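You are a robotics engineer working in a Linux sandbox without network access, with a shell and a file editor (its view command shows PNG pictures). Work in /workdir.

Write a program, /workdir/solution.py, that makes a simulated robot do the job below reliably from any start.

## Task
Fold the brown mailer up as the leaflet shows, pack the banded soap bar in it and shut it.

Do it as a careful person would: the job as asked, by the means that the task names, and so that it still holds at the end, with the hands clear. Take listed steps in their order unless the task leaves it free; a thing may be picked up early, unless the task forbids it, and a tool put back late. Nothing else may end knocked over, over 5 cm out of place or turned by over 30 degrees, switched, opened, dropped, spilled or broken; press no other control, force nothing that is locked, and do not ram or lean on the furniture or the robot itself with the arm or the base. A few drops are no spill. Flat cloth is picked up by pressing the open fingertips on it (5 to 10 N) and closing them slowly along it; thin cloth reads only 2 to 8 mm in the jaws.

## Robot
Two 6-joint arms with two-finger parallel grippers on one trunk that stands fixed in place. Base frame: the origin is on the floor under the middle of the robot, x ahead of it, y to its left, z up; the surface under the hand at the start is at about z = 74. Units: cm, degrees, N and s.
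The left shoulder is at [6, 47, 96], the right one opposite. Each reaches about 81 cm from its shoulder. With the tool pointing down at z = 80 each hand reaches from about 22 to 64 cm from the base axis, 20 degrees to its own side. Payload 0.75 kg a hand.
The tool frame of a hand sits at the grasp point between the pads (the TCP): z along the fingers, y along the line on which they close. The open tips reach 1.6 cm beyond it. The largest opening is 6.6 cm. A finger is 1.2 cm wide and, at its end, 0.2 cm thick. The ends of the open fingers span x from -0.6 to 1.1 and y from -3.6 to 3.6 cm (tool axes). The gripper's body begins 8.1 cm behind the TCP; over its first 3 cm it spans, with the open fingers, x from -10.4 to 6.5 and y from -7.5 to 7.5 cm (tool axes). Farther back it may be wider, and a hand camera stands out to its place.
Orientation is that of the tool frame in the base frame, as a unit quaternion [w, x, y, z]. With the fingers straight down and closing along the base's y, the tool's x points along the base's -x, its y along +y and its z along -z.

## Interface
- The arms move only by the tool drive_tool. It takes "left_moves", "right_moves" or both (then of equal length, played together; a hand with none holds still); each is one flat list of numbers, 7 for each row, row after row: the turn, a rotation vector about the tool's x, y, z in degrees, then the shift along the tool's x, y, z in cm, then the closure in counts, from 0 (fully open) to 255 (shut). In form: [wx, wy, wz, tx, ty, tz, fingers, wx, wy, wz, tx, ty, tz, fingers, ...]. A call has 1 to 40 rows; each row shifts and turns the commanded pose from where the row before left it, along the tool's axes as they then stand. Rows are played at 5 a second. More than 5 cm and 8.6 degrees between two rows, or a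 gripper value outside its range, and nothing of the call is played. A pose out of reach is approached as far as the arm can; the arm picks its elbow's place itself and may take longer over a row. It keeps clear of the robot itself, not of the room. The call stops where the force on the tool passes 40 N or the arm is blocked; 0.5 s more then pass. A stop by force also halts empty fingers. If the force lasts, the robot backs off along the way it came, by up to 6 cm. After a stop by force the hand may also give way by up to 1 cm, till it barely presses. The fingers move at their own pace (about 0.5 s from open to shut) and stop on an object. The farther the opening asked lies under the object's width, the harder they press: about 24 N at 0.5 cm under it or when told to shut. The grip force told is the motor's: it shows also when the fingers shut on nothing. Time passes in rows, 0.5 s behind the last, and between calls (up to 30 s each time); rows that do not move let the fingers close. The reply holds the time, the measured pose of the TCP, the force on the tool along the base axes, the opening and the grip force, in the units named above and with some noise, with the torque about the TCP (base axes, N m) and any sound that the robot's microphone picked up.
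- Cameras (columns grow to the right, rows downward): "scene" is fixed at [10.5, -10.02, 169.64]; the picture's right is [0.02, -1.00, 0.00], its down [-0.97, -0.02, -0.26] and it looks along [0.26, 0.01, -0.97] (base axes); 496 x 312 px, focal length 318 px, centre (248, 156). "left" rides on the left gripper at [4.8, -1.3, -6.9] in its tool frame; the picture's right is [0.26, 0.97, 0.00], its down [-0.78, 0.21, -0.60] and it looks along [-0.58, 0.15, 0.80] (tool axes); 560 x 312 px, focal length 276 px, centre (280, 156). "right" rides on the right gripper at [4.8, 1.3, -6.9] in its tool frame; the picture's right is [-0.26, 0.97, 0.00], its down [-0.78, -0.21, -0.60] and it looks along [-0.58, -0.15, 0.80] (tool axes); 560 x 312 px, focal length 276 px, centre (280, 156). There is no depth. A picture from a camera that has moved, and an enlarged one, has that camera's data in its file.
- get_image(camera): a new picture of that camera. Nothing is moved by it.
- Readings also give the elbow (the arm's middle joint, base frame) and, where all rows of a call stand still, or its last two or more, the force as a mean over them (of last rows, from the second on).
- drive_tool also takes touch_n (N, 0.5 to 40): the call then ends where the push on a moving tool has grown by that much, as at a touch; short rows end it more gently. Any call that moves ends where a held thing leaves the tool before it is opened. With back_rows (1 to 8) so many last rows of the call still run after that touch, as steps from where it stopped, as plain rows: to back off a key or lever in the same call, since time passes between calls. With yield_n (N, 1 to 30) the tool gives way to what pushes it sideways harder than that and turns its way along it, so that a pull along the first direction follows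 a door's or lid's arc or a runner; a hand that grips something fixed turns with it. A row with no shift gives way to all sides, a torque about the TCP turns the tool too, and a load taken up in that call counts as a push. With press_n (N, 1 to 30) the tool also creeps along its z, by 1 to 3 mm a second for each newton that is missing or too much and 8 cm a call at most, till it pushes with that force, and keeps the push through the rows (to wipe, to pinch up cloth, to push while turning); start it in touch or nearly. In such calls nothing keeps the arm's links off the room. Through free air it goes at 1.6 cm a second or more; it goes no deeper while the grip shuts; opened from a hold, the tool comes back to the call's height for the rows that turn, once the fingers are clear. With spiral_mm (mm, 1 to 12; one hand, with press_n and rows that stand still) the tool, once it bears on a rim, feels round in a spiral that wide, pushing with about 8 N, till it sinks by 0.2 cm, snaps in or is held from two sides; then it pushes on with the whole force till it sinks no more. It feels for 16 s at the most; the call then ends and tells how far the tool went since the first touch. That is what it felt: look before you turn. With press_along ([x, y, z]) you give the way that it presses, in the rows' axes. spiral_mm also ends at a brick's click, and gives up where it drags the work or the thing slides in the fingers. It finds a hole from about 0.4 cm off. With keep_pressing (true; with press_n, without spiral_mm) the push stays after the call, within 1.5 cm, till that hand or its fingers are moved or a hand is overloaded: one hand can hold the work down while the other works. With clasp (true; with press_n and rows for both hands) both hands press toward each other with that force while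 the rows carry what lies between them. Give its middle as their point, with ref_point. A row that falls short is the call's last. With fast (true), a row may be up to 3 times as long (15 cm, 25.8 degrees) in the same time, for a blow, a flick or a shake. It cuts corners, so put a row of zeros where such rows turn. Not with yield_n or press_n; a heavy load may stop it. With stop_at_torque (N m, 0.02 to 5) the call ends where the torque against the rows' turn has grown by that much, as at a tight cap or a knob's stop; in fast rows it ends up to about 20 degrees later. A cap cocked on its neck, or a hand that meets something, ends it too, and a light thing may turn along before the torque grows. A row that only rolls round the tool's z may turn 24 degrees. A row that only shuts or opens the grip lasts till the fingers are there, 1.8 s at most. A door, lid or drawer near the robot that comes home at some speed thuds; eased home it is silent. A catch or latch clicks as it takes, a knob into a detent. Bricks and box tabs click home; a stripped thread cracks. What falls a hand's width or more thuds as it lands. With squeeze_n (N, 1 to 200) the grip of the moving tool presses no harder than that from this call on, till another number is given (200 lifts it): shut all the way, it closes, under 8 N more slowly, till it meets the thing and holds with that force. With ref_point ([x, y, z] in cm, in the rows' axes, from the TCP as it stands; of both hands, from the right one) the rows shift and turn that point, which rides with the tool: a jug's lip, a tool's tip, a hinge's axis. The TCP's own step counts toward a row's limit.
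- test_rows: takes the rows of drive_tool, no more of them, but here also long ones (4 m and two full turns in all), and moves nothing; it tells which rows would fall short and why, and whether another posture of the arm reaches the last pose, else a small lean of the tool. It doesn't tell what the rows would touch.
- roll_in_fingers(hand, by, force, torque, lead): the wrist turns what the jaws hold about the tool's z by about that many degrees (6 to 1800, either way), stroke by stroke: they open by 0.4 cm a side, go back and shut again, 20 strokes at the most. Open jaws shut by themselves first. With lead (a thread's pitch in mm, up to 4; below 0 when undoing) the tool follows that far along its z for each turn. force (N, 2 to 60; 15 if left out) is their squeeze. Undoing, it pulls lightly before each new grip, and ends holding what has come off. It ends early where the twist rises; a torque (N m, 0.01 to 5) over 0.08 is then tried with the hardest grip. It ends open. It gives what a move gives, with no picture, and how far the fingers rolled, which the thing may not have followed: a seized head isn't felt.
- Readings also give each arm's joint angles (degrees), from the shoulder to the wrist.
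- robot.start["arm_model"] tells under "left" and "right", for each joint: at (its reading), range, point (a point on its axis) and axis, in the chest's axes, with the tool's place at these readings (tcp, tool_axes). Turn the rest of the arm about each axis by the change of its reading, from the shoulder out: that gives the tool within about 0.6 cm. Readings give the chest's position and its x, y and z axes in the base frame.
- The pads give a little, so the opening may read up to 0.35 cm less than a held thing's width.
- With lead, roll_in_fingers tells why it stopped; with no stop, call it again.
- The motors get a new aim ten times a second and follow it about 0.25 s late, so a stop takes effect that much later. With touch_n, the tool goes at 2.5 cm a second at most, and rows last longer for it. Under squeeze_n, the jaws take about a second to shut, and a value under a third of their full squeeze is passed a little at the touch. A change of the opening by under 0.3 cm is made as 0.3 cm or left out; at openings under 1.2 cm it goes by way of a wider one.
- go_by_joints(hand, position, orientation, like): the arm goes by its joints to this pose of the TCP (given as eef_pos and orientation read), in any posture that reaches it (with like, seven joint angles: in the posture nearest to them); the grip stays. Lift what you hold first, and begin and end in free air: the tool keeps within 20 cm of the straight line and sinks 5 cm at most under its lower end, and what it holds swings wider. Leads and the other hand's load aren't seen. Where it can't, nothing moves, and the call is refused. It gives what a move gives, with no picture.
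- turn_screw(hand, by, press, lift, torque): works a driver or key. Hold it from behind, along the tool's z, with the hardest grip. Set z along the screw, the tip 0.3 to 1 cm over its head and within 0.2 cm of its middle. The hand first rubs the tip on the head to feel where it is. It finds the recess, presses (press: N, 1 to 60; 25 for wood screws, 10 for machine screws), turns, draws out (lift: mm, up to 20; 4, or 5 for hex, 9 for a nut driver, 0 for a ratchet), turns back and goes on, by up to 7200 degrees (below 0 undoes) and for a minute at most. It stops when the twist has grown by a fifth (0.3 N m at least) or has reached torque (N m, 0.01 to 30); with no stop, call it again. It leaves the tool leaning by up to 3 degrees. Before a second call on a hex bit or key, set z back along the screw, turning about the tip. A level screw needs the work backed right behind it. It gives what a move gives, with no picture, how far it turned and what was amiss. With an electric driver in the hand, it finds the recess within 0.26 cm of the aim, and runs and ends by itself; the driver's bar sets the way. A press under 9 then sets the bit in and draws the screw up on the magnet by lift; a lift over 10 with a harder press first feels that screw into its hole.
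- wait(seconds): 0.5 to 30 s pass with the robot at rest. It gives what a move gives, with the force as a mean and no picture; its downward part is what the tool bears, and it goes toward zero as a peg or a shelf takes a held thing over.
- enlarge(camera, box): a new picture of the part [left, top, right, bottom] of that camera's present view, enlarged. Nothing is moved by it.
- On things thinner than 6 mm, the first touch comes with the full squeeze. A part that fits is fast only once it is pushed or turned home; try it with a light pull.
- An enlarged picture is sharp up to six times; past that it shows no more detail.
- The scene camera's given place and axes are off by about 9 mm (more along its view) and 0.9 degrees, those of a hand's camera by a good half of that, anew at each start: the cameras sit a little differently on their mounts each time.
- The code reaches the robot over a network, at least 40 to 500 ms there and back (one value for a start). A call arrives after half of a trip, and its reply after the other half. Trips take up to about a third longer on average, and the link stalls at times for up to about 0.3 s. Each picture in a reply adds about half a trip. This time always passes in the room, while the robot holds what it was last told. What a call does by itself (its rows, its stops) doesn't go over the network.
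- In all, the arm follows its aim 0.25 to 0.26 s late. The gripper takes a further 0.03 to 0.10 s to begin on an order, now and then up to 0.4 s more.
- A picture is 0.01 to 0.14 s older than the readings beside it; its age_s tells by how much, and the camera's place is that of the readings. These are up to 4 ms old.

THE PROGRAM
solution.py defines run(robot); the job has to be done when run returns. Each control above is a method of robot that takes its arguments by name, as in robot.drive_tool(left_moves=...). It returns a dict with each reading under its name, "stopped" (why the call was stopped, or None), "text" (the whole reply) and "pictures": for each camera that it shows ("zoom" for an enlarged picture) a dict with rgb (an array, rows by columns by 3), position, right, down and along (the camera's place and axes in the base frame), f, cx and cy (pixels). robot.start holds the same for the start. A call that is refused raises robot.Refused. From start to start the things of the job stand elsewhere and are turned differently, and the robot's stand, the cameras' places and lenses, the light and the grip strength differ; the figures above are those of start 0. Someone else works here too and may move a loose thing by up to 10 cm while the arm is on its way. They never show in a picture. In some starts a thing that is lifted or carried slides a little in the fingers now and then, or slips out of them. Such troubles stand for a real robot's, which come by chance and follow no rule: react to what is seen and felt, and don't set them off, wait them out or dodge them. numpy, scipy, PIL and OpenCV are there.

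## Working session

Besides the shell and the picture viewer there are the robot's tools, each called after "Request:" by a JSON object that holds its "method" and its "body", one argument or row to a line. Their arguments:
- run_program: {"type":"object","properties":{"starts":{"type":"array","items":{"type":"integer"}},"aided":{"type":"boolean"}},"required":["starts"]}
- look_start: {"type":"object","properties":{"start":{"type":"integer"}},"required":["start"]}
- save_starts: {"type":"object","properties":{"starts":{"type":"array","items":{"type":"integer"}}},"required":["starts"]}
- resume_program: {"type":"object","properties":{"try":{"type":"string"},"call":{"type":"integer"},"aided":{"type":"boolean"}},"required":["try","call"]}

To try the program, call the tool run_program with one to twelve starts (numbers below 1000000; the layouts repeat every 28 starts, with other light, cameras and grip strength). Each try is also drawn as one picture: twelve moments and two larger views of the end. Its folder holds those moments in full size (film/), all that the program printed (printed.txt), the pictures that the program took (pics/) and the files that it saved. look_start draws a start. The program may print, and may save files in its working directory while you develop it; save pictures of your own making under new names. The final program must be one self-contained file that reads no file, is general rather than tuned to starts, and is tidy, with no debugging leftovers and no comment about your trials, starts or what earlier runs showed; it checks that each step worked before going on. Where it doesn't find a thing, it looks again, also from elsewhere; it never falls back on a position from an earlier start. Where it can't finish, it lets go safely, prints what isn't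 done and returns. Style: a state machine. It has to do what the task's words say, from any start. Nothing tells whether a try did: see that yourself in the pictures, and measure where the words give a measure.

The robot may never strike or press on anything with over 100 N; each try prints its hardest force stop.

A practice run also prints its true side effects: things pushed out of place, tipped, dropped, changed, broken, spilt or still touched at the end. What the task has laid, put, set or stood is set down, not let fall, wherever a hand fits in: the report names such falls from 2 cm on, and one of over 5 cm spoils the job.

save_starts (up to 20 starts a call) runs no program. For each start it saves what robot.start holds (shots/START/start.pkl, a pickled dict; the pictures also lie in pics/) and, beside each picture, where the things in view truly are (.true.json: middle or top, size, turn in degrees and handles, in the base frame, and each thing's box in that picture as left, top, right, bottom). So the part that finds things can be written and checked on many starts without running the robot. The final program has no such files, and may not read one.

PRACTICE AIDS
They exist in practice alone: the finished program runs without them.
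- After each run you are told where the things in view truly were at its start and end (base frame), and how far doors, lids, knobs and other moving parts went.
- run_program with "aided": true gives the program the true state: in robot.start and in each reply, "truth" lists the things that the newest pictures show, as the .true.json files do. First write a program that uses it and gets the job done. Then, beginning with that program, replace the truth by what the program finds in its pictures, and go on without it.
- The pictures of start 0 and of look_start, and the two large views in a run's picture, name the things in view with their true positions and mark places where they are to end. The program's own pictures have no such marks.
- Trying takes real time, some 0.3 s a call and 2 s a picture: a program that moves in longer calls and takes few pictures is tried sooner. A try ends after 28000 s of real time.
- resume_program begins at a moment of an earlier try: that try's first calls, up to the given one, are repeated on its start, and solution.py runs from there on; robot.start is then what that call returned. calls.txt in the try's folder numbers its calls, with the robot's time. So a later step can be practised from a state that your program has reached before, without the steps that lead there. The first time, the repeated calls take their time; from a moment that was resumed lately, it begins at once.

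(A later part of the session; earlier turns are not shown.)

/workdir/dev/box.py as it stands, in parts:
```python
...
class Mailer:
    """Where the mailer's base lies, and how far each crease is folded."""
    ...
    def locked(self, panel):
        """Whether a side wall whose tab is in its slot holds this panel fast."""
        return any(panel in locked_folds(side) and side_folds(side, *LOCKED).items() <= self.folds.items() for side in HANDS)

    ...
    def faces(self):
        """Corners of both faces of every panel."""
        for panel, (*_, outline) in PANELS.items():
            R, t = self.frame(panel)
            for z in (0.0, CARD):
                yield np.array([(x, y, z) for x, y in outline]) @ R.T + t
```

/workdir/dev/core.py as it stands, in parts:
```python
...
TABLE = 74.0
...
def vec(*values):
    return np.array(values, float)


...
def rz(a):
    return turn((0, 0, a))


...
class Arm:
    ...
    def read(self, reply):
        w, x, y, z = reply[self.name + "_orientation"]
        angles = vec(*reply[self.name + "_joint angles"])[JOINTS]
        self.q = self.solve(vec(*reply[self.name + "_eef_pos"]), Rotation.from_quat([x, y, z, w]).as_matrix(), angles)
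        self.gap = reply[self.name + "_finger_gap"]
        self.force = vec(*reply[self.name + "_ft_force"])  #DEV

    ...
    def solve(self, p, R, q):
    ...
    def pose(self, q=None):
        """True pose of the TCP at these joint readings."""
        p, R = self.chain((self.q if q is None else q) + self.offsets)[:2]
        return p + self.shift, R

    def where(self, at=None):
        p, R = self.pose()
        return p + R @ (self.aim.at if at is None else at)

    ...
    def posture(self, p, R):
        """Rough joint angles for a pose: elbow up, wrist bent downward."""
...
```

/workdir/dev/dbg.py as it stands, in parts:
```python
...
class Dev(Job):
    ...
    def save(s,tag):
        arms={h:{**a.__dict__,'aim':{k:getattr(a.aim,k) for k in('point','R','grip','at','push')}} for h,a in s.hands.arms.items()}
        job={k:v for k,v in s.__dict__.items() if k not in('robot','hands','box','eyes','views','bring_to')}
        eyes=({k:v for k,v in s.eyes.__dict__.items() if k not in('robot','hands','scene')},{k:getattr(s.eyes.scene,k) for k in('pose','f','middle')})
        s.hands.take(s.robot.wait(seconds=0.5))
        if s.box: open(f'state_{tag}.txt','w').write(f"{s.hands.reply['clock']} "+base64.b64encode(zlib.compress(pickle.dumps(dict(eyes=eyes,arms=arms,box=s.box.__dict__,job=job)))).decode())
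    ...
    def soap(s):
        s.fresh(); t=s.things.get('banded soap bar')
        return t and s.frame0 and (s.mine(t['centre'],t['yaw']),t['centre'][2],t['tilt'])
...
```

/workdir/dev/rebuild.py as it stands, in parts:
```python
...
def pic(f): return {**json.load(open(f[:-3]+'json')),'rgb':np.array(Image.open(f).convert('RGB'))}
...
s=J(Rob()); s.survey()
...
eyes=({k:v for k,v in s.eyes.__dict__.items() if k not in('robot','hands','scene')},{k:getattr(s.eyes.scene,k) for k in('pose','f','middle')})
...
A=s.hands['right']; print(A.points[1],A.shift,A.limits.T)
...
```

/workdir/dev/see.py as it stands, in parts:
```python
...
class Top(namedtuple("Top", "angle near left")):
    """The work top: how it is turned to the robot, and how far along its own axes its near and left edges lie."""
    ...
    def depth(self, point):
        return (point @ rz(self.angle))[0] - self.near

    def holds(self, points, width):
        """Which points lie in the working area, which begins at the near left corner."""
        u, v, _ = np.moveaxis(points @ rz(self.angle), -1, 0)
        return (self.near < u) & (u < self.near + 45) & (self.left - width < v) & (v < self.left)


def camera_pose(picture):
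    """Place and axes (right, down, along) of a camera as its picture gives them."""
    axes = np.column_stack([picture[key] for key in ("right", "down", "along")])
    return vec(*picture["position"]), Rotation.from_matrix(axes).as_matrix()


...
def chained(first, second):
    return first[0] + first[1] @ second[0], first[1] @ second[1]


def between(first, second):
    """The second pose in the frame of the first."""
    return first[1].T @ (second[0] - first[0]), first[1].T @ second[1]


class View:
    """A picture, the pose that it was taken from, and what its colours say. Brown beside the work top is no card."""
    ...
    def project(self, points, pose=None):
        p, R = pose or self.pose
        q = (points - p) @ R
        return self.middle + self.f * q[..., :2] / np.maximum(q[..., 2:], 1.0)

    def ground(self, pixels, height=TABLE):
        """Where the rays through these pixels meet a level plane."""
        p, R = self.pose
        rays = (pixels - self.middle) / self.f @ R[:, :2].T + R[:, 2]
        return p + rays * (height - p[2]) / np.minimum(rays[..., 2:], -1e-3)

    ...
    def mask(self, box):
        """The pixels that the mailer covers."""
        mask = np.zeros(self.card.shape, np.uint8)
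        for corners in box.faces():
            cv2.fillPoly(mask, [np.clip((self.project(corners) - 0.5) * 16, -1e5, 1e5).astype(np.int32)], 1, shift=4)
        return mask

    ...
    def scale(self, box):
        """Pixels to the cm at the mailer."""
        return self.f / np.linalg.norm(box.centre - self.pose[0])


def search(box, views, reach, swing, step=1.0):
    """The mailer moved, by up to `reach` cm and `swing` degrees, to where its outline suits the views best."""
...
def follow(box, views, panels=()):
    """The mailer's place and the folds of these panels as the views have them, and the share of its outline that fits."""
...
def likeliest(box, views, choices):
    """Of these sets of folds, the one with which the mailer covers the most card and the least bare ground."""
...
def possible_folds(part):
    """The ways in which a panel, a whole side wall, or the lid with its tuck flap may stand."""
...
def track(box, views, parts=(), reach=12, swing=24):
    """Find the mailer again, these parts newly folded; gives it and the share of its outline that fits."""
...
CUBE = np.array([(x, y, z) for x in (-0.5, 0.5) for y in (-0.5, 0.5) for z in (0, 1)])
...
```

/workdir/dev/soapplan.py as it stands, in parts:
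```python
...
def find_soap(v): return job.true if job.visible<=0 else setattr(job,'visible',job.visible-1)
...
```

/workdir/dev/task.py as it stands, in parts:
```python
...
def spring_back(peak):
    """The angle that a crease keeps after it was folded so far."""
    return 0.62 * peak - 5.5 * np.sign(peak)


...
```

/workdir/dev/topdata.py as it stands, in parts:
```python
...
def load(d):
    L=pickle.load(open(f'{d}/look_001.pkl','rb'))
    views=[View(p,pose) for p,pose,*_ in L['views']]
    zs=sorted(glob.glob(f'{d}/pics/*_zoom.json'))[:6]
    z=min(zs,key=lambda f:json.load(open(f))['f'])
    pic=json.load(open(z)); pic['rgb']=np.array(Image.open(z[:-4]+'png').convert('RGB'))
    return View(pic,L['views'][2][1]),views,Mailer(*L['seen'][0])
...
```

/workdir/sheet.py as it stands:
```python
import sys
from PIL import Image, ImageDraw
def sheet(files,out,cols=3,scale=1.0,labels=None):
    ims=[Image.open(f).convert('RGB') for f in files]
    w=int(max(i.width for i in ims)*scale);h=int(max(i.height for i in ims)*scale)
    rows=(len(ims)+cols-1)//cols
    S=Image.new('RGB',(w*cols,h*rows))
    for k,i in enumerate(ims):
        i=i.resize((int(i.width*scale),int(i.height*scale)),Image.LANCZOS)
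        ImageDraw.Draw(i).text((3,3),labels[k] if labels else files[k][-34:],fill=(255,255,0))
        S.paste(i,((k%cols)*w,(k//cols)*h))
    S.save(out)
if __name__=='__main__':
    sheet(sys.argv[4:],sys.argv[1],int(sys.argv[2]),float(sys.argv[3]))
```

View /tmp/s.png

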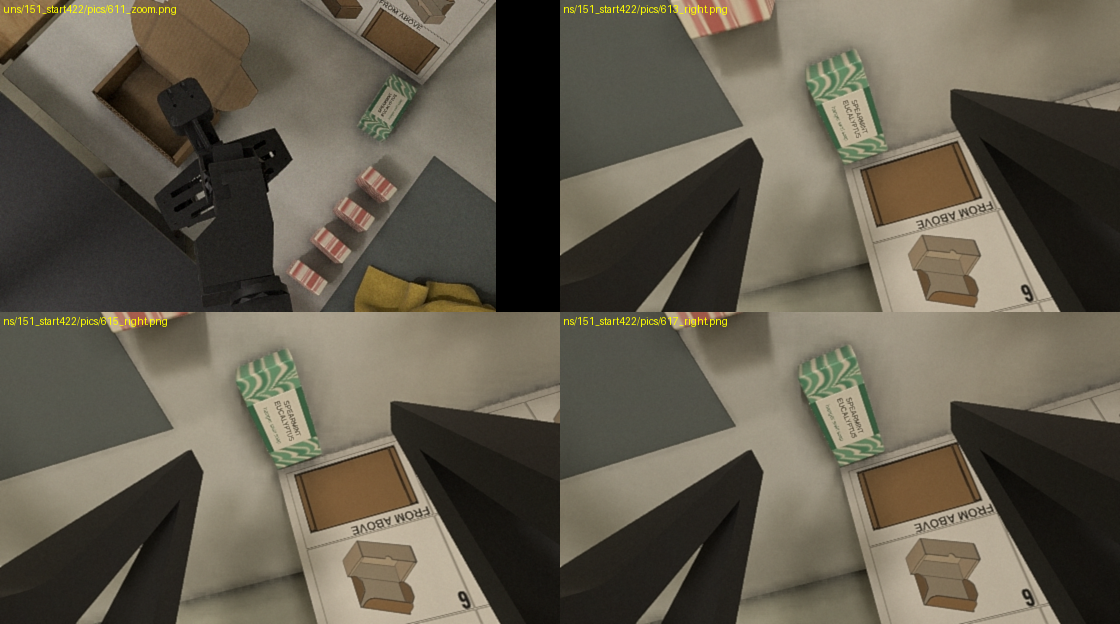

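```bash
cd /workdir; cat > /tmp/s422.py <<'E'
import sys
sys.argv=['x','151_start422']
src=open('/workdir/dev/rebuild.py').read().split("for k in sys.argv[2:]")[0]
exec(src)
k='613'
p=pic(f'/workdir/runs/{run_}/pics/{k}_right.png'); A=s.hands['right']; pose=chained(camera_pose(p),between(s.eyes.given['right'],(np.zeros(3),np.eye(3))))
A.q=A.solve(*pose,A.posture(*pose)); view=View(p,chained(A.pose(),s.eyes.mounts['right']),s.eyes.top); soap=find_soap([view])
count, labels, stats, _ = cv2.connectedComponentsWithStats(cv2.morphologyEx(view.green.astype(np.uint8), cv2.MORPH_OPEN, np.ones((2, 2))))
rows, columns = np.nonzero((labels > 0) & (stats[labels, cv2.CC_STAT_AREA] > 12))
pixels = np.column_stack([columns, rows]) + 0.5
spots = view.ground(pixels, TABLE + 2.5)
near = view.top.holds(spots + rz(view.top.angle) @ (5, 0, 0), 72)
img=p['rgb'].copy(); img[rows,columns]=(255,0,0); img[rows[near],columns[near]]=(0,0,255)
img=cv2.resize(img,None,fx=3,fy=3,interpolation=cv2.INTER_NEAREST)
c=view.project(CUBE*soap.size@rz(soap.yaw).T+soap.centre)
cv2.polylines(img,[cv2.convexHull((c*3).astype(np.int32))],True,(255,255,0),1)
Image.fromarray(img[60:600,600:1200]).save('/tmp/o.png'); print(soap, spots.min(0),spots.max(0))
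E
python3 /tmp/s422.py | tail -1
```

```text
Soap(centre=array([ 56.81, -31.87,  74.  ]), yaw=4.240665162132544, size=array([10.5,  5.1,  3. ]), miss=0.27226588567698884) [ 50.67 -34.71  76.5 ] [ 62.62 -29.06  76.5 ]
```

View /tmp/o.png

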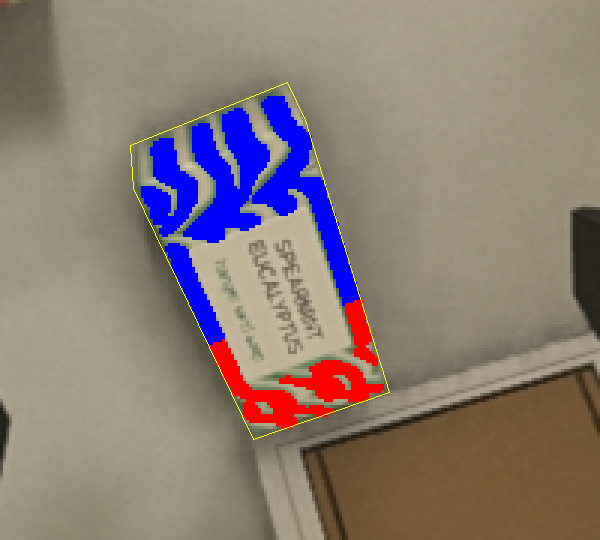

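```bash
cd /workdir; ls shots | wc -l; ls shots | sort -n | tr '\n' ' '; cat dev/topdata.py; cat dev/soapscan.py; grep -l "   top Top" runs/*/out.txt | wc -l
```

```text
115
0 1 2 3 4 5 6 7 8 9 10 11 12 13 14 15 16 17 18 19 20 21 22 23 24 25 26 27 34 38 43 71 300 301 302 303 304 305 306 307 308 309 310 311 312 313 314 315 316 317 318 319 320 321 322 323 324 325 326 327 328 329 330 331 332 333 334 335 336 337 338 339 340 341 342 343 344 345 346 347 348 349 350 351 352 353 354 355 356 357 358 359 360 361 362 363 364 365 366 367 368 369 370 371 372 373 374 375 376 377 378 379 422 426 435 import glob,pickle,json,os,re,sys
import numpy as np
from PIL import Image
src=''.join(open(f'/workdir/dev/{f}.py').read() for f in('core','box','see'))
exec(src)
def load(d):
    L=pickle.load(open(f'{d}/look_001.pkl','rb'))
    views=[View(p,pose) for p,pose,*_ in L['views']]
    zs=sorted(glob.glob(f'{d}/pics/*_zoom.json'))[:6]
    z=min(zs,key=lambda f:json.load(open(f))['f'])
    pic=json.load(open(z)); pic['rgb']=np.array(Image.open(z[:-4]+'png').convert('RGB'))
    return View(pic,L['views'][2][1]),views,Mailer(*L['seen'][0])
RUNS=[d for d in sorted(glob.glob('/workdir/runs/1[1-9]?_start*')) if os.path.exists(f'{d}/look_001.pkl') and os.path.exists(f'{d}/out.txt') and '   top' in open(f'{d}/out.txt').read() and int(os.path.basename(d)[:3])>=117]
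def sights(d):
    out=[]
    for f,pose in pickle.load(open(f'/tmp/sight_{os.path.basename(d)}.pkl','rb')):
        pic=json.load(open(f)); pic['rgb']=np.array(Image.open(f[:-4]+'png').convert('RGB')); out.append(View(pic,pose))
    return out
import sys,pickle
exec(''.join(open(f'/workdir/dev/{f}.py').read() for f in('core','box','see','task')))
np.set_printoptions(precision=0,suppress=True,linewidth=200)
class Rob:
    start=pickle.load(open('/workdir/shots/5/start.pkl','rb'))
job=Job(Rob()); H=job.hands; A=H['right']
def case(slant,xy,yaw,share):
    job.eyes.top=Top(45,24.5,-.6) if slant else Top(0,19.5,23.5); A.stretch=56.3 if slant else 58.3
    box=Mailer(*job.site(PACKING))
    point,upright=vec(*xy,75.1),rz(yaw)@DOWN
    take=Aim(point,A.leaned(point,upright),SHUT)
    full=rotvec(upright.T@take.R); tilt=np.clip(full,-24,24)
    put=Aim(box.point(0,abs(tilt[1])/20,CARD+1.1),rz(box.yaw+90)@DOWN@turn(tilt),SHUT)
    beside=put.but(box.way(-1,-21,1.3))
    try: A.goal=A.readings_for(take)
    except Trouble: return 'T',full
    A.aim=take.but(1.5*UP)
    way=[A.aim.but(share*(beside.point-A.aim.point)),beside,put.but(box.way(-1,-17.5,3)),put.but(box.way(-1,-16,7.2)),put.but(6.8*UP),put]
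    try: rows,_=H._trace({'right':way},2.5)
    except Trouble as e: return 'X',full
    q=np.array([r[0] for r in rows['right']])
    return ('5' if q[:,4].min()<12 else '4' if abs(q[:,3]).max()>165 else '6' if abs(q[:,5]).max()>165 else '.'),full
for slant,centre in((1,(63,-13)),(0,(44,-27))):
    for share in(1,.5,.25):
        print('slant',slant,'share',share)
        for dx in(-8,0,8):
            print('  '.join(''.join(case(slant,(centre[0]+dx,centre[1]+dy),yaw,share)[0] for yaw in range(-80,91,10)) for dy in(-8,0,8)))
print([case(1,(64.4,-12.1),y,1) for y in (25,52,75)])
43
```

```bash
cd /workdir; grep -n "" runs/151_start426/calls.txt | sed -n 470,580p | cut -c1-70 | awk '{printf "%s | ", $0; if (NR%2==0) print ""}'
```

```text
470:470 1081.3 s drive_tool | 471:471 1087.3 s drive_tool | 
472:472 1089.6 s drive_tool | 473:473 1091.0 s drive_tool | 
474:474 1092.5 s drive_tool | 475:475 1094.5 s drive_tool | 
476:476 1095.9 s drive_tool | 477:477 1097.9 s drive_tool | 
478:478 1100.5 s drive_tool | 479:479 1102.7 s drive_tool | 
480:480 1105.2 s drive_tool | 481:481 1111.2 s drive_tool | 
482:482 1112.3 s go_by_joints | 483:483 1113.4 s go_by_joints | 
484:484 1114.9 s drive_tool | 485:485 1115.3 s get_image | 
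486:486 1115.8 s get_image | 487:487 1116.2 s enlarge | 
488:488 1124.4 s drive_tool | 489:489 1126.9 s drive_tool | 
490:490 1128.3 s drive_tool | 491:491 1129.8 s drive_tool | 
492:492 1131.2 s drive_tool | 493:493 1132.7 s drive_tool | 
494:494 1133.0 s get_image | 495:495 1133.5 s get_image | 
496:496 1134.1 s enlarge | 497:497 1136.8 s drive_tool | 
498:498 1139.0 s drive_tool | 499:499 1141.1 s drive_tool | 
500:500 1143.9 s drive_tool | 501:501 1150.7 s drive_tool | 
502:502 1151.1 s get_image | 503:503 1151.6 s get_image | 
504:504 1152.2 s enlarge | 505:505 1157.2 s drive_tool | 
506:506 1159.5 s drive_tool | 507:507 1161.0 s drive_tool | 
508:508 1162.4 s drive_tool | 509:509 1163.9 s drive_tool | 
510:510 1165.3 s drive_tool | 511:511 1166.9 s drive_tool | 
512:512 1168.3 s drive_tool | 513:513 1168.7 s get_image | 
514:514 1169.2 s get_image | 515:515 1169.8 s enlarge | 
516:516 1172.9 s drive_tool | 517:517 1179.0 s drive_tool | 
518:518 1181.2 s drive_tool | 519:519 1182.6 s drive_tool | 
520:520 1184.1 s drive_tool | 521:521 1186.0 s drive_tool | 
522:522 1187.5 s drive_tool | 523:523 1189.7 s drive_tool | 
524:524 1192.4 s drive_tool | 525:525 1194.5 s drive_tool | 
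526:526 1196.9 s drive_tool | 527:527 1203.0 s drive_tool | 
528:528 1204.1 s go_by_joints | 529:529 1205.1 s go_by_joints | 
530:530 1206.7 s drive_tool | 531:531 1207.0 s get_image | 
532:532 1207.5 s get_image | 533:533 1208.0 s enlarge | 
534:534 1216.4 s drive_tool | 535:535 1218.9 s drive_tool | 
536:536 1220.3 s drive_tool | 537:537 1220.6 s get_image | 
538:538 1221.2 s get_image | 539:539 1221.7 s enlarge | 
540:540 1224.5 s drive_tool | 541:541 1226.9 s drive_tool | 
542:542 1228.9 s drive_tool | 543:543 1231.8 s drive_tool | 
544:544 1238.3 s drive_tool | 545:545 1238.7 s get_image | 
546:546 1239.3 s get_image | 547:547 1239.8 s enlarge | 
548:548 1244.8 s drive_tool | 549:549 1247.1 s drive_tool | 
550:550 1248.7 s drive_tool | 551:551 1250.1 s drive_tool | 
552:552 1250.5 s get_image | 553:553 1251.0 s get_image | 
554:554 1251.5 s enlarge | 555:555 1254.3 s drive_tool | 
556:556 1260.4 s drive_tool | 557:557 1262.7 s drive_tool | 
558:558 1264.1 s drive_tool | 559:559 1265.8 s drive_tool | 
560:560 1267.3 s drive_tool | 561:561 1269.2 s drive_tool | 
562:562 1270.6 s drive_tool | 563:563 1272.7 s drive_tool | 
564:564 1275.3 s drive_tool | 565:565 1277.3 s drive_tool | 
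566:566 1279.8 s drive_tool | 567:567 1285.9 s drive_tool | 
568:568 1286.9 s go_by_joints | 569:569 1288.0 s go_by_joints | 
570:570 1289.4 s drive_tool | 571:571 1289.8 s get_image | 
572:572 1290.3 s get_image | 573:573 1290.8 s enlarge | 
574:574 1299.0 s drive_tool | 575:575 1301.5 s drive_tool | 
576:576 1302.9 s drive_tool | 577:577 1303.3 s get_image | 
578:578 1303.8 s get_image | 579:579 1304.2 s enlarge | 
580:580 1307.2 s drive_tool | 
```

```bash
cd /workdir; cat > /tmp/green.py <<'E'
import glob,pickle,re,os,json
from PIL import Image
exec(''.join(open(f'/workdir/dev/{f}.py').read() for f in('core','box','see')))
np.set_printoptions(precision=0,suppress=True,linewidth=200)
# green blobs (not the soap) seen in any picture of dev/unaided runs, in the top's frame
tops={}
for f in glob.glob('/workdir/runs/*/out.txt'):
    m=re.search(r'top Top\(angle=(-?\d+), near=([\d.]+), left=(-?[\d.]+)',open(f).read())
    if m: tops[int(f.split('start')[1].split('/')[0].split('_')[0])%28]=Top(*map(float,m.groups()))
print(sorted(tops), len(tops))
for d in sorted(glob.glob('/workdir/shots/*'),key=lambda d:int(d.split('/')[-1])%28):
    n=int(d.split('/')[-1]); top=tops.get(n%28) or Top(0,19,23.5)
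    st=pickle.load(open(d+'/start.pkl','rb'))
    T={t['name']:t for c in('scene','left','right') for t in (lambda j:j if isinstance(j,list) else j.get('things',j))(json.load(open(f'{d}/pics/000_{c}.true.json')))}
    soap=T.get('banded soap bar'); out=[]
    for cam,p in st['pictures'].items():
        v=View(p,camera_pose(p))
        count,labels,stats,cent=cv2.connectedComponentsWithStats(cv2.morphologyEx(v.green.astype(np.uint8),cv2.MORPH_OPEN,np.ones((2,2))))
        for i in range(1,count):
            if stats[i,4]>12:
                s=v.ground(cent[i],TABLE+2.5)
                if soap and np.linalg.norm(s[:2]-soap['centre'][:2])<10: continue
                u,w,_=s@rz(top.angle)
                if -8<u-top.near<75 and 0<top.left-w<80: out.append((cam,int(u-top.near),int(top.left-w),int(stats[i,4])))
    if out or n<28: print(n,n%28,top.angle,soap and (round(top.depth(vec(*soap['centre']))),round(top.left-(vec(*soap['centre'])@rz(top.angle))[1])),out[:6])
E
python3 /tmp/green.py
```

```text
[0, 1, 2, 3, 4, 5, 6, 7, 8, 9, 10, 11, 15, 16, 18, 20, 22, 24, 25, 26, 27] 21
0 0 0.0 (15, 52) []
1 1 0.0 (17, 51) []
2 2 0.0 (30, 52) []
3 3 0.0 (13, 51) []
4 4 0.0 (31, 49) []
5 5 0.0 (29, 51) []
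6 6 0.0 (20, 52) []
7 7 0.0 (19, 51) []
8 8 0.0 (10, 52) []
9 9 0.0 (22, 50) []
10 10 0.0 (14, 53) []
11 11 0.0 (20, 50) []
12 12 0 (18, 52) []
13 13 0 (13, 52) []
14 14 0 (19, 50) []
15 15 45.0 (10, 51) []
16 16 0.0 (30, 48) []
17 17 0 (22, 50) []
18 18 0.0 (9, 49) []
19 19 0 (9, 57) []
20 20 0.0 (12, 53) []
21 21 0 (31, 48) []
22 22 0.0 (25, 49) []
23 23 0 (20, 52) []
24 24 0.0 (14, 51) []
25 25 0.0 (11, 50) []
26 26 0.0 (15, 50) []
27 27 45.0 (12, 53) []
```

```bash
cd /workdir; P=runs/151_start426/pics; python3 sheet.py /tmp/s.png 3 0.8 $P/485_left.png $P/486_right.png $P/487_zoom.png $P/531_left.png $P/532_right.png $P/533_zoom.png $P/571_left.png $P/572_right.png $P/573_zoom.png  $P/593_left.png $P/594_right.png $P/595_zoom.png
```

```text
Traceback (most recent call last):
  File "/workdir/sheet.py", line 14, in <module>
    sheet(sys.argv[4:],sys.argv[1],int(sys.argv[2]),float(sys.argv[3]))
    ~~~~~^^^^^^^^^^^^^^^^^^^^^^^^^^^^^^^^^^^^^^^^^^^^^^^^^^^^^^^^^^^^^^
  File "/workdir/sheet.py", line 4, in sheet
    ims=[Image.open(f).convert('RGB') for f in files]
         ~~~~~~~~~~^^^
FileNotFoundError: [Errno 2] No such file or directory: 'runs/151_start426/pics/485_left.png'
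```

View /tmp/s.png

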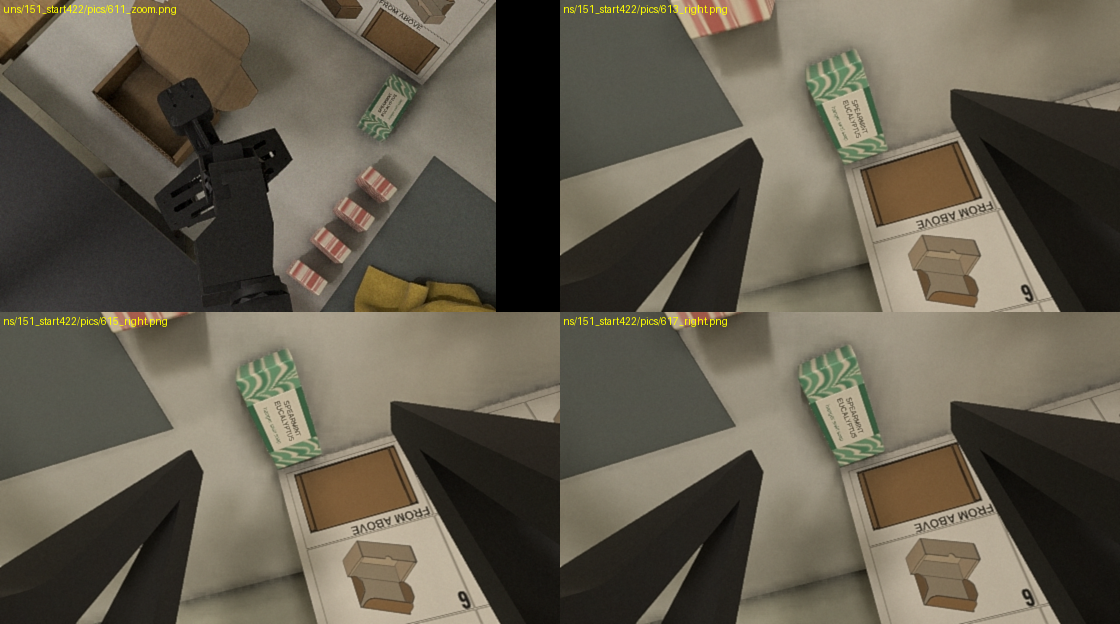

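```bash
cd /workdir; ls runs/151_start426/pics/*.png | sed 's/.*\///; s/.png//' | awk -F_ '$1>330' | tr '\n' ' '; echo; grep -n "wait" runs/151_start426/calls.txt | tail -8; tail -1 runs/151_start426/calls.txt
```

```text
331_zoom 349_left 350_right 351_zoom 358_left 359_right 360_zoom 383_left 384_right 386_zoom 389_left 390_right 391_zoom 410_left 411_right 412_zoom 415_left 416_right 417_zoom 435_left 436_right 437_zoom 440_left 441_right 442_zoom 456_left 457_right 458_zoom 459_zoom 461_right 465_right 471_left 472_right 473_zoom 482_left 483_right 484_zoom 490_left 491_right 492_zoom 497_left 498_right 499_zoom 514_left 515_right 516_zoom 521_left 522_right 523_zoom 539_left 540_right 541_zoom 549_left 550_right 551_zoom 557_left 558_right 559_zoom 568_left 569_right 570_zoom 587_left 588_right 589_zoom 593_left 594_right 595_zoom 601_left 602_right 603_zoom 608_left 609_right 610_zoom 628_left 629_right 630_zoom 634_left 635_right 636_zoom 642_left 643_right 644_zoom 649_left 650_right 651_zoom 667_left 668_right 669_zoom 673_left 674_right 675_zoom 682_left 683_right 684_zoom 688_left 689_right 690_zoom 710_left 711_right 712_zoom 722_left 723_right 724_zoom 730_left 731_right 732_zoom 736_left 737_right 738_zoom 758_left 759_right 760_zoom 
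238:238 519.6 s wait
247:247 554.0 s wait
264:264 598.2 s wait
274:274 628.6 s wait
297:297 684.2 s wait
355:355 824.4 s wait
399:399 934.4 s wait
454:454 1047.6 s wait
700 1549.0 s enlarge
```

```bash
cd /workdir; P=runs/151_start426/pics; python3 sheet.py /tmp/s.png 3 0.8 $P/490_left.png $P/491_right.png $P/492_zoom.png $P/514_left.png $P/515_right.png $P/516_zoom.png $P/521_left.png $P/522_right.png $P/523_zoom.png  $P/539_left.png $P/540_right.png $P/541_zoom.png $P/549_left.png $P/550_right.png $P/551_zoom.png
```

```text
(no output)
```

View /tmp/s.png

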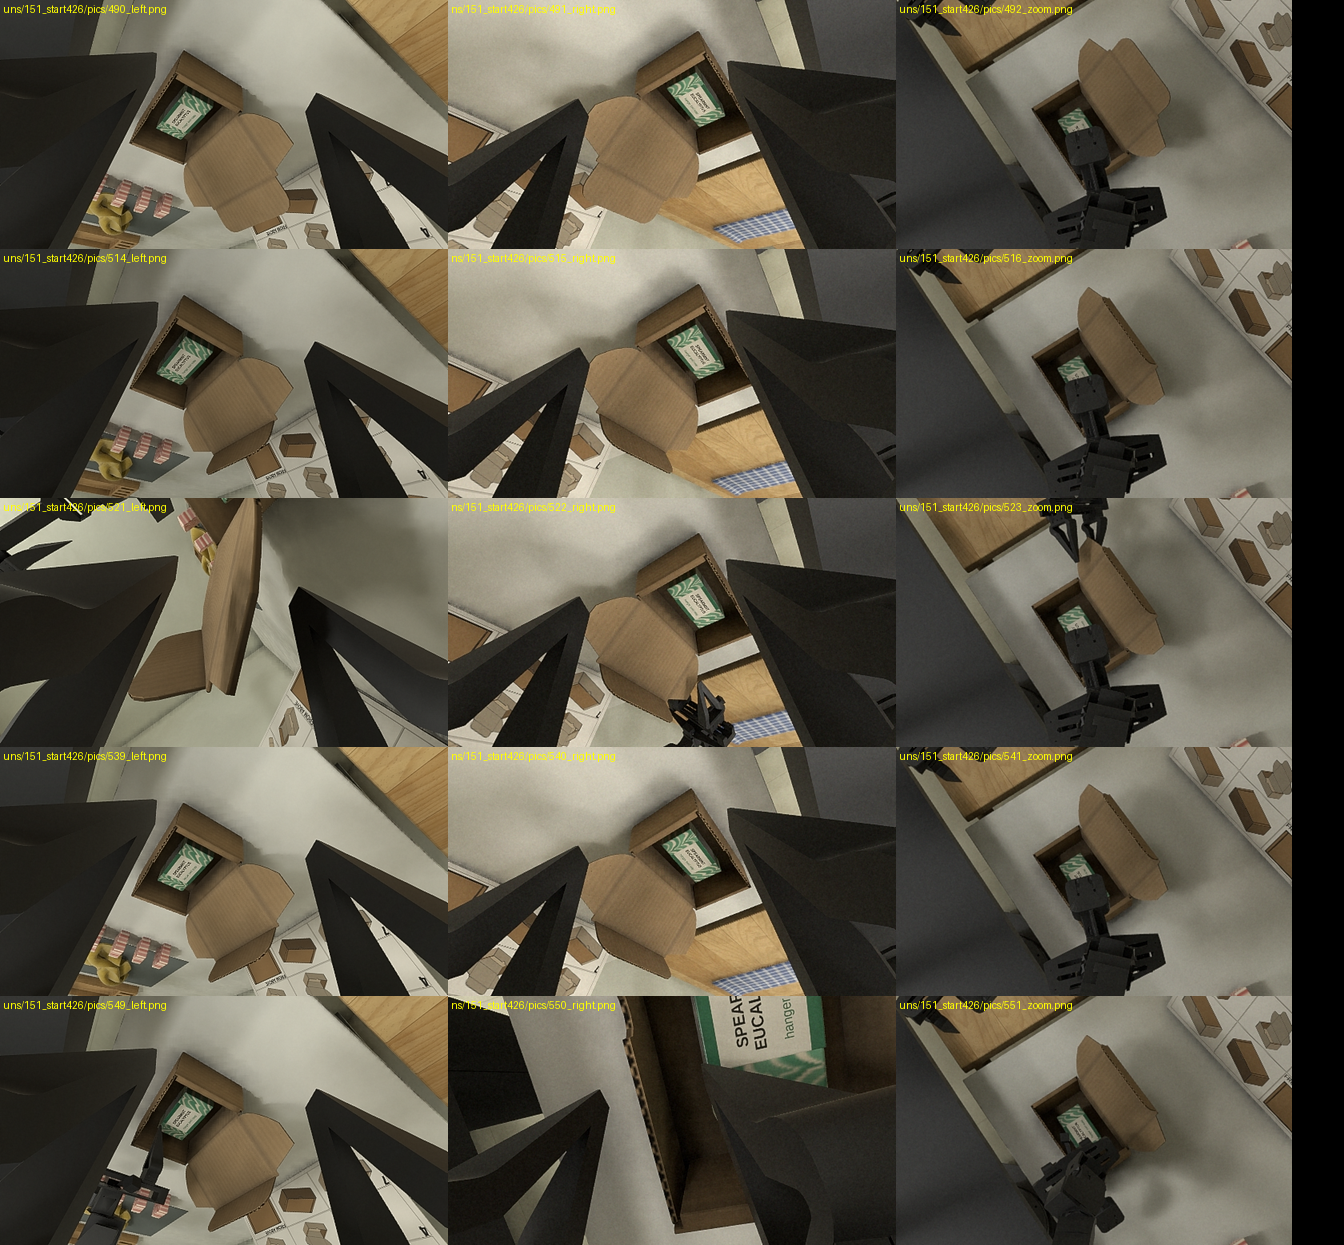

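```bash
cd /workdir; cat > /tmp/s426.py <<'E'
import sys
sys.argv=['x','151_start426']
src=open('/workdir/dev/rebuild.py').read().split("for k in sys.argv[2:]")[0]
exec(src)
def hv(name,k):
    p=pic(f'/workdir/runs/{run_}/pics/{k}_{name}.png'); A=s.hands[name]; pose=chained(camera_pose(p),between(s.eyes.given[name],(np.zeros(3),np.eye(3))))
    A.q=A.solve(*pose,A.posture(*pose)); return View(p,chained(A.pose(),s.eyes.mounts[name]),s.eyes.top)
def views(k): return [hv('left',k),hv('right',k+1),View(pic(f'/workdir/runs/{run_}/pics/{k+2}_zoom.png'),s.eyes.scene.pose,s.eyes.top)]
box=s.box; box.folds.update({'front':90,'back':90})
V=views(490); box,fit=track(box,V,['lid']); print(box.place,fit,{k:round(v) for k,v in box.folds.items() if k in('lid','tuck','left wing','right wing')})
box.folds['tuck']=spring_back(120)-2
pickle.dump(dict(place=box.place,folds=box.folds),open('/tmp/b426.pkl','wb'))
V=views(514); b0=Mailer(*box.place,dict(box.folds))
for step,reach,swing in ((1.0,12,24),(0.5,1,2)):
    b=search(b0,V,reach,swing,step); print('search',b.place)
    for part in ('lid','tuck'):
        b.folds.update(likeliest(b,V,possible_folds(part))); print(part,b.folds[part])
    free=[p for p,a in b.folds.items() if abs(a)>2 and not b.locked(p)]
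    b,fit=follow(b,V,free); print(b.place,fit,{k:round(b.folds[k]) for k in free}); b0=b
ims=[]
for v,k in zip(V,('514_left','515_right','516_zoom')):
    img=cv2.resize(pic(f'/workdir/runs/{run_}/pics/{k}.png')['rgb'],None,fx=2,fy=2)
    img[...,2]=np.where(cv2.resize(v.evidence,None,fx=2,fy=2)>0.5,200,img[...,2])
    for c in b.faces(): cv2.polylines(img,[(v.project(c)*2).astype(np.int32)],True,(255,255,0),1)
    ims.append(img[:,250:750])
Image.fromarray(np.hstack(ims)).save('/tmp/o.png')
for lid in range(-45,-10,5):
    print(lid,[round(sum(v.evidence[v.mask(Mailer(*box.place,{**box.folds,'lid':lid,'tuck':t}))>0].sum()/v.scale(box)**2 for v in V)) for t in range(0,131,10)])
E
python3 /tmp/s426.py
```

```text
   survey [ 36.11  -3.85 -10.28] [ 36.11  -3.85 -10.28] [ 36.08  -3.93 -10.3 ] 11
   survey [ 36.11  -3.85 -10.28] [ 36.11  -3.85 -10.28] [ 36.08  -3.94 -10.3 ] 11
   calibrated [ 36.55  -3.14 -11.25] [11, 11]
   top Top(angle=0, near=17.0, left=19.25)
[32.6  -5.28 -1.16] 0.9204545454545454 {'lid': -44, 'tuck': 0, 'left wing': 0, 'right wing': 0}
search [32.6  -5.28 -1.16]
lid -45.0
tuck 70.0
[32.74 -5.15 -1.27] 0.9682959048877147 {'lid': -43, 'tuck': 67}
search [32.74 -5.15 -1.27]
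lid -40.0
tuck 70.0
[32.74 -5.15 -1.28] 0.9682959048877147 {'lid': -43, 'tuck': 67}
-45 [799, 803, 813, 827, 849, 881, 910, 929, 929, 928, 922, 922, 923, 923]
-40 [797, 805, 817, 836, 862, 893, 908, 918, 918, 919, 915, 915, 917, 916]
-35 [788, 798, 815, 838, 860, 866, 885, 888, 889, 886, 885, 886, 887, 886]
-30 [783, 795, 813, 825, 823, 840, 853, 855, 856, 852, 852, 852, 853, 853]
-25 [776, 789, 787, 785, 791, 812, 815, 817, 812, 811, 812, 813, 813, 813]
-20 [761, 753, 747, 746, 765, 773, 776, 772, 769, 768, 769, 770, 771, 770]
-15 [715, 704, 702, 713, 724, 726, 724, 720, 717, 717, 718, 719, 720, 721]
```

View /tmp/o.png

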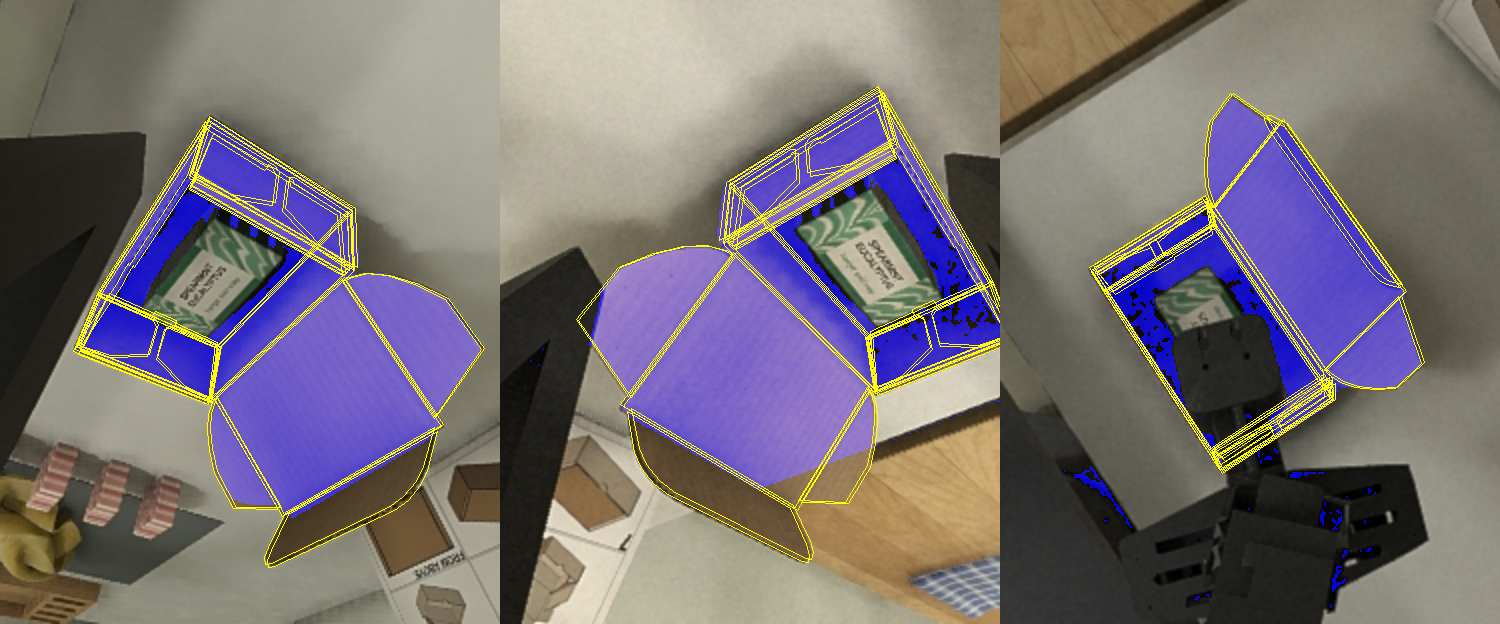

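```bash
cd /workdir; cat > /tmp/s426b.py <<'E'
exec(open('/tmp/s426.py').read().split("box=s.box;")[0])
d=pickle.load(open('/tmp/b426.pkl','rb'))
rng=np.random.default_rng(0)
for k in (514,539,568,587,628,667,710,758):
    V=views(k); out=[]
    for i in range(6):
        b=Mailer(*(d['place']+rng.normal(0,1,3)*(0.15,0.15,0.5)),{**d['folds'],'lid':d['folds']['lid']+rng.normal(0,1.5),'front':rng.uniform(87,91),'back':rng.uniform(87,91)})
        b,fit=track(b,V,['lid','tuck']); out.append((round(b.folds['lid']),round(b.folds['tuck']),round(fit,2)))
    print(k,out)
E
python3 /tmp/s426b.py | tail -8; cat dev/box.py | sed -n 60,107p
```

```text
514 [(-44, 67, 0.97), (-38, 129, 0.92), (-42, 128, 0.92), (-42, 67, 0.97), (-42, 67, 0.97), (-40, 128, 0.95)]
539 [(-40, 132, 0.9), (-42, 130, 0.92), (-38, 131, 0.88), (-37, 131, 0.86), (-42, 129, 0.91), (-45, 129, 0.91)]
568 [(-41, 68, 0.96), (-42, 68, 0.95), (-44, 68, 0.94), (-43, 67, 0.94), (-43, 68, 0.95), (-41, 67, 0.93)]
587 [(-43, 130, 0.93), (-42, 131, 0.91), (-41, 132, 0.92), (-41, 132, 0.94), (-43, 130, 0.92), (-39, 132, 0.89)]
628 [(-39, 132, 0.87), (-44, 130, 0.91), (-45, 130, 0.92), (-41, 131, 0.91), (-44, 130, 0.91), (-40, 132, 0.88)]
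667 [(-43, 130, 0.91), (-45, 129, 0.9), (-41, 132, 0.91), (-46, 129, 0.92), (-39, 132, 0.89), (-45, 129, 0.91)]
710 [(-43, 130, 0.93), (-43, 127, 0.92), (-43, 130, 0.93), (-45, 129, 0.92), (-42, 131, 0.93), (-46, 129, 0.9)]
758 [(-45, 130, 0.92), (-41, 132, 0.92), (-45, 129, 0.92), (-43, 130, 0.93), (-41, 132, 0.92), (-42, 132, 0.92)]
def locked_folds(side):
    return {**side_folds(side, *LOCKED), **dict.fromkeys(("front", "back", f"{side} front ear", f"{side} back ear"), 89.0)}


class Mailer:
    """Where the mailer's base lies, and how far each crease is folded."""

    def __init__(self, x, y, yaw, folds=None):
        self.centre, self.yaw = vec(x, y, TABLE), yaw
        self.folds = {**dict.fromkeys(PANELS, 0.0), **(folds or {})}

    @property
    def place(self):
        return vec(*self.centre[:2], self.yaw)

    def locked(self, panel):
        """Whether a side wall whose tab is in its slot holds this panel fast."""
        return any(panel in locked_folds(side) and side_folds(side, *LOCKED).items() <= self.folds.items() for side in HANDS)

    def frame(self, panel="base", folds=None):
        """Rotation and shift that take points of the flat blank to where that panel has them."""
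        parent, crease, out, _ = PANELS[panel]
        R, t = self.frame(parent, folds) if parent else (rz(self.yaw), self.centre)
        angle = (folds or {}).get(panel, self.folds[panel])
        fold, pivot = turn((out[1] * angle, -out[0] * angle, 0)), vec(*crease, CARD / 2)
        return R @ fold, t + R @ (pivot - fold @ pivot)

    def point(self, x, y, z, panel="base", folds=None):
        R, t = self.frame(panel, folds)
        return t + R @ vec(x, y, z)

    def way(self, x, y, z):
        return rz(self.yaw) @ vec(x, y, z)

    def axes(self, z, x):
        return tool_axes(self.way(*z), self.way(*x))

    def points(self, panels, spots):
        """Where spots of the blank are now, given the numbers of their panels."""
        R, t = map(np.array, zip(*map(self.frame, PANELS)))
        return np.einsum("nij,nj->ni", R[panels], spots) + t[panels]

    def faces(self):
        """Corners of both faces of every panel."""
        for panel, (*_, outline) in PANELS.items():
            R, t = self.frame(panel)
            for z in (0.0, CARD):
                yield np.array([(x, y, z) for x, y in outline]) @ R.T + t
```

```bash
cd /workdir; ls runs/*/look_*.pkl | wc -l; ls runs/*/look_*.pkl | cut -d/ -f2 | cut -d_ -f1 | sort -n | uniq -c | tail -32 | tr '\n' ' '; nproc; cat dev/lk.py; cat res.py
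```

```text
1961
      1 109       1 110       2 111       3 112       3 113       3 114      49 115      10 116      16 117      19 118      19 119     254 120       5 121       3 122       2 123       2 124      17 125       2 126       3 127       3 128      31 129      20 132     249 137     113 138       3 139       6 140      42 142      23 143      14 144       5 148       4 149       3 150 2
import pickle,time,sys,glob
exec(''.join(open(f'/workdir/dev/{f}.py').read() for f in('core','box','see')))
np.set_printoptions(precision=2,suppress=True,linewidth=200)
def draw(view,pic,box,txt='',all=False):
    im=pic['rgb'].copy(); im[view.evidence==0]//=4; im[view.evidence==0]*=3
    _,_,px,n=view.contour(box)
    if all:
        for c in box.faces(): cv2.polylines(im,[((view.project(c)-.5)*16).astype(np.int32)],True,(0,255,255),1,cv2.LINE_AA,4)
    for u in px: cv2.circle(im,(int(u[0]),int(u[1])),1,(255,0,0),-1)
    cv2.putText(im,txt,(5,20),0,0.6,(255,255,0),2); return im
def load(f):
    d=pickle.load(open(f,'rb')); d['V']=[View(*v[:2],Top(*v[2]) if isinstance(v[2],tuple) else Top(0,19.5,v[2])) for v in d['views']]; return d
def show(rows,scale=1.0): cv2.imwrite('/tmp/s.png',cv2.resize(np.vstack([np.hstack(r) for r in rows])[:,:,::-1],None,fx=scale,fy=scale,interpolation=cv2.INTER_AREA))
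def fl(f): return ' '.join(f'{k if " " not in k else "".join(w[0] for w in k.split())}={v:.0f}' for k,v in f.items() if abs(v)>1.5)
#!/usr/bin/env python3
"""res.py [RUN]: retries, troubles and result of each start of a run"""
import sys,glob,re,os
runs=sorted(glob.glob('/workdir/runs/*')); n=sys.argv[1] if len(sys.argv)>1 else os.path.basename(runs[-1])[:3]
for d in sorted(glob.glob(f'/workdir/runs/{n}*')):
    print('#',os.path.basename(d))
    if not os.path.exists(d+'/out.txt'): print(open(d+'/printed.txt').read()); continue
    L=open(d+'/out.txt').read().splitlines(); last=''
    for i,l in enumerate(L):
        if l.startswith('['): last=l
        if '(try' in l: print('   ',last[:170]); print(l)
        elif l.startswith(('TROUBLE','END','   calibrated')) or ('!!' in l and 'click' not in l): print(l[:170])
        elif l.startswith('RESULT'): print('   ',last[:170]); print(l)
```

```bash
cd /workdir; cat > /tmp/reg.py <<'E'
import sys,os
exec(open('/workdir/dev/lk.py').read())
half=int(sys.argv[1]); rng=np.random.default_rng(half)
files=[f for f in sorted(glob.glob('/workdir/runs/*/look_*.pkl')) if int(f.split('/')[3][:3])>=120][half::2]
import collections; stat=collections.defaultdict(list); t0=time.time()
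for f in files:
    raw=pickle.load(open(f,'rb'))
    if not raw['parts'] or not raw['true'][1]: continue
    d=load(f); place,folds=d['expected']; true=d['true'][1]
    for i in range(1):
        b=Mailer(*(place+rng.normal(0,1,3)*(0.3,0.3,1)),{k:v+(rng.normal(0,2) if abs(v)>5 and not Mailer(0,0,0,folds).locked(k) else 0) for k,v in folds.items()})
        b,fit=track(b,d['V'],d['parts'])
        names=[p for p in d['parts'] if p in true]+(['lid'] if 'closure' in d['parts'] and 'lid' in true else [])
        for p in names:
            e=b.folds[p]-true[p]; stat[p].append(e)
            if abs(e)>13: print(f.split('runs/')[1],p,'est',round(b.folds[p]),'true',round(true[p]),'exp',round(folds[p]),'fit',round(fit,2),flush=True)
for p,e in stat.items(): e=np.array(e); print(p,len(e),np.percentile(e,[0,5,50,95,100]).round(0))
print(time.time()-t0)
E
(OMP_NUM_THREADS=1 timeout 560 python3 /tmp/reg.py 0 > /tmp/r0.txt 2>&1 &  OMP_NUM_THREADS=1 timeout 560 python3 /tmp/reg.py 1 > /tmp/r1.txt 2>&1; wait); cat /tmp/r0.txt /tmp/r1.txt
```

```text
120_start111/look_007.pkl back est 102 true 88 exp 88 fit 0.15
120_start111/look_007.pkl lid est 15 true 2 exp 0 fit 0.15
120_start111/look_007.pkl left back ear est 0 true -19 exp -20 fit 0.15
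120_start111/look_007.pkl right back ear est 10 true -19 exp -20 fit 0.15
121_start111/look_016.pkl back est 105 true 88 exp 88 fit 0.18
121_start111/look_016.pkl left back ear est 0 true -18 exp -20 fit 0.18
121_start111/look_016.pkl right back ear est 15 true -18 exp -20 fit 0.18
137_start311/look_009.pkl left front ear est 25 true 87 exp 82 fit 0.97
137_start337/look_017.pkl left wing est 89 true 54 exp 54 fit 0.9
137_start368/look_009.pkl right front ear est 0 true 86 exp 82 fit 0.9
142_start401/look_008.pkl right front ear est 97 true 81 exp 82 fit 0.98
front 95 [-2. -1.  0.  1.  2.]
back 18 [-1. -1.  0. 14. 17.]
lid 106 [-7. -4.  0.  3. 13.]
left back ear 42 [-2. -2.  0.  7. 19.]
right back ear 10 [ 2.  3.  6. 31. 32.]
right front ear 16 [-86. -27.   2.  13.  17.]
left wing 28 [-2.  0.  3.  7. 35.]
right wing 31 [-2. -0.  2.  4.  4.]
left front ear 19 [-62. -13.  -1.   9.  12.]
left outer 16 [-1. -1. -1.  0.  1.]
right outer 16 [-1. -1. -1. -0. -0.]
tuck 18 [-1. -0.  1.  1.  1.]
531.5740501880646
120_start62/look_010.pkl right front ear est 61 true 85 exp 82 fit 0.95
137_start332/look_016.pkl tuck est 133 true 67 exp 67 fit 0.96
137_start368/look_008.pkl left front ear est 74 true 88 exp 82 fit 0.93
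137_start369/look_019.pkl left wing est 58 true 94 exp 94 fit 0.98
138_start335/look_018.pkl right wing est 78 true 52 exp 54 fit 0.94
front 85 [-2. -1.  0.  1.  2.]
back 7 [-1. -1.  0.  0.  0.]
lid 107 [-6. -5.  1.  3.  5.]
left front ear 16 [-13.  -9.  -6.  -0.   1.]
left back ear 28 [-1. -1.  2.  5.  6.]
left outer 17 [-1. -1. -1. -0.  1.]
right outer 15 [-2. -1. -1. -0. -0.]
tuck 14 [-1. -1.  0. 24. 66.]
right wing 31 [-1. -1.  2.  4. 26.]
right front ear 16 [-24. -13.  -2.  11.  12.]
right back ear 11 [ 4.  4.  5. 10. 10.]
left wing 34 [-35.  -1.   3.   4.   5.]
521.9947190284729
```

```bash
cd /workdir; cat > /tmp/reg2.py <<'E'
import sys,os
exec(open('/workdir/dev/lk.py').read())
half=int(sys.argv[1]); rng=np.random.default_rng(half)
files=[f for f in sorted(glob.glob('/workdir/runs/*/look_*.pkl')) if int(f.split('/')[3][:3])>=120]
sel=[]
for f in files:
    raw=pickle.load(open(f,'rb'))
    P=[p for p in raw['parts'] if 'wing' in p or p=='tuck' or 'front ear' in p]
    if P and raw['true'][1]: sel.append((f,P,raw['expected'],raw['parts']))
out=[]; t0=time.time()
def follow2(box,views,free):
    b,fit=follow(box,views,free); return b,fit
def area(b,V): return sum(v.evidence[v.mask(b)>0].sum()/v.scale(b)**2 for v in V)
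for f,P,(place,folds),parts in sel[half::2]:
    for kind in('ok','undone'):
        if kind=='ok': d=load(f); pl,fo=place,folds
        else:
            g=f[:-7]+'%03d.pkl'%(int(f[-7:-4])-1)
            if not os.path.exists(g): continue
            d=load(g); pl=d['seen'][0]; fo={**d['seen'][1],**{p:folds[p] for p in parts if 'wing' in p or 'ear' in p or p=='tuck'}}
        true=d['true'][1]
        for i in range(2 if kind=='ok' else 1):
            exp={k:v+(rng.normal(0,2) if abs(v)>5 and not Mailer(0,0,0,fo).locked(k) else 0) for k,v in fo.items()}
            b=Mailer(*(pl+rng.normal(0,1,3)*(0.3,0.3,1)),exp)
            b,fit=track(b,d['V'],parts)
            if fit<0.65: continue
            for p in P:
                if p not in true: continue
                row=dict(f=f,kind=kind,p=p,true=true[p],exp=exp[p],est=b.folds[p],fit=fit)
                if abs(b.folds[p]-exp[p])>12:
                    k=Mailer(*b.place,{**b.folds,p:exp[p]}); free=[q for q,a in k.folds.items() if abs(a)>2 and not k.locked(q)]
                    k,kf=follow(k,d['V'],free); row.update(alt=k.folds[p],altfit=kf,darea=area(b,d['V'])-area(k,d['V']))
                out.append(row)
    pickle.dump(out,open(f'/tmp/reg2_{half}.pkl','wb'))
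print(len(sel),time.time()-t0)
E
(OMP_NUM_THREADS=1 timeout 1500 python3 /tmp/reg2.py 0 > /tmp/r0.txt 2>&1 &  OMP_NUM_THREADS=1 timeout 1500 python3 /tmp/reg2.py 1 > /tmp/r1.txt 2>&1; wait); cat /tmp/r0.txt /tmp/r1.txt
```

```text
192 515.7978887557983
192 505.51484990119934
```

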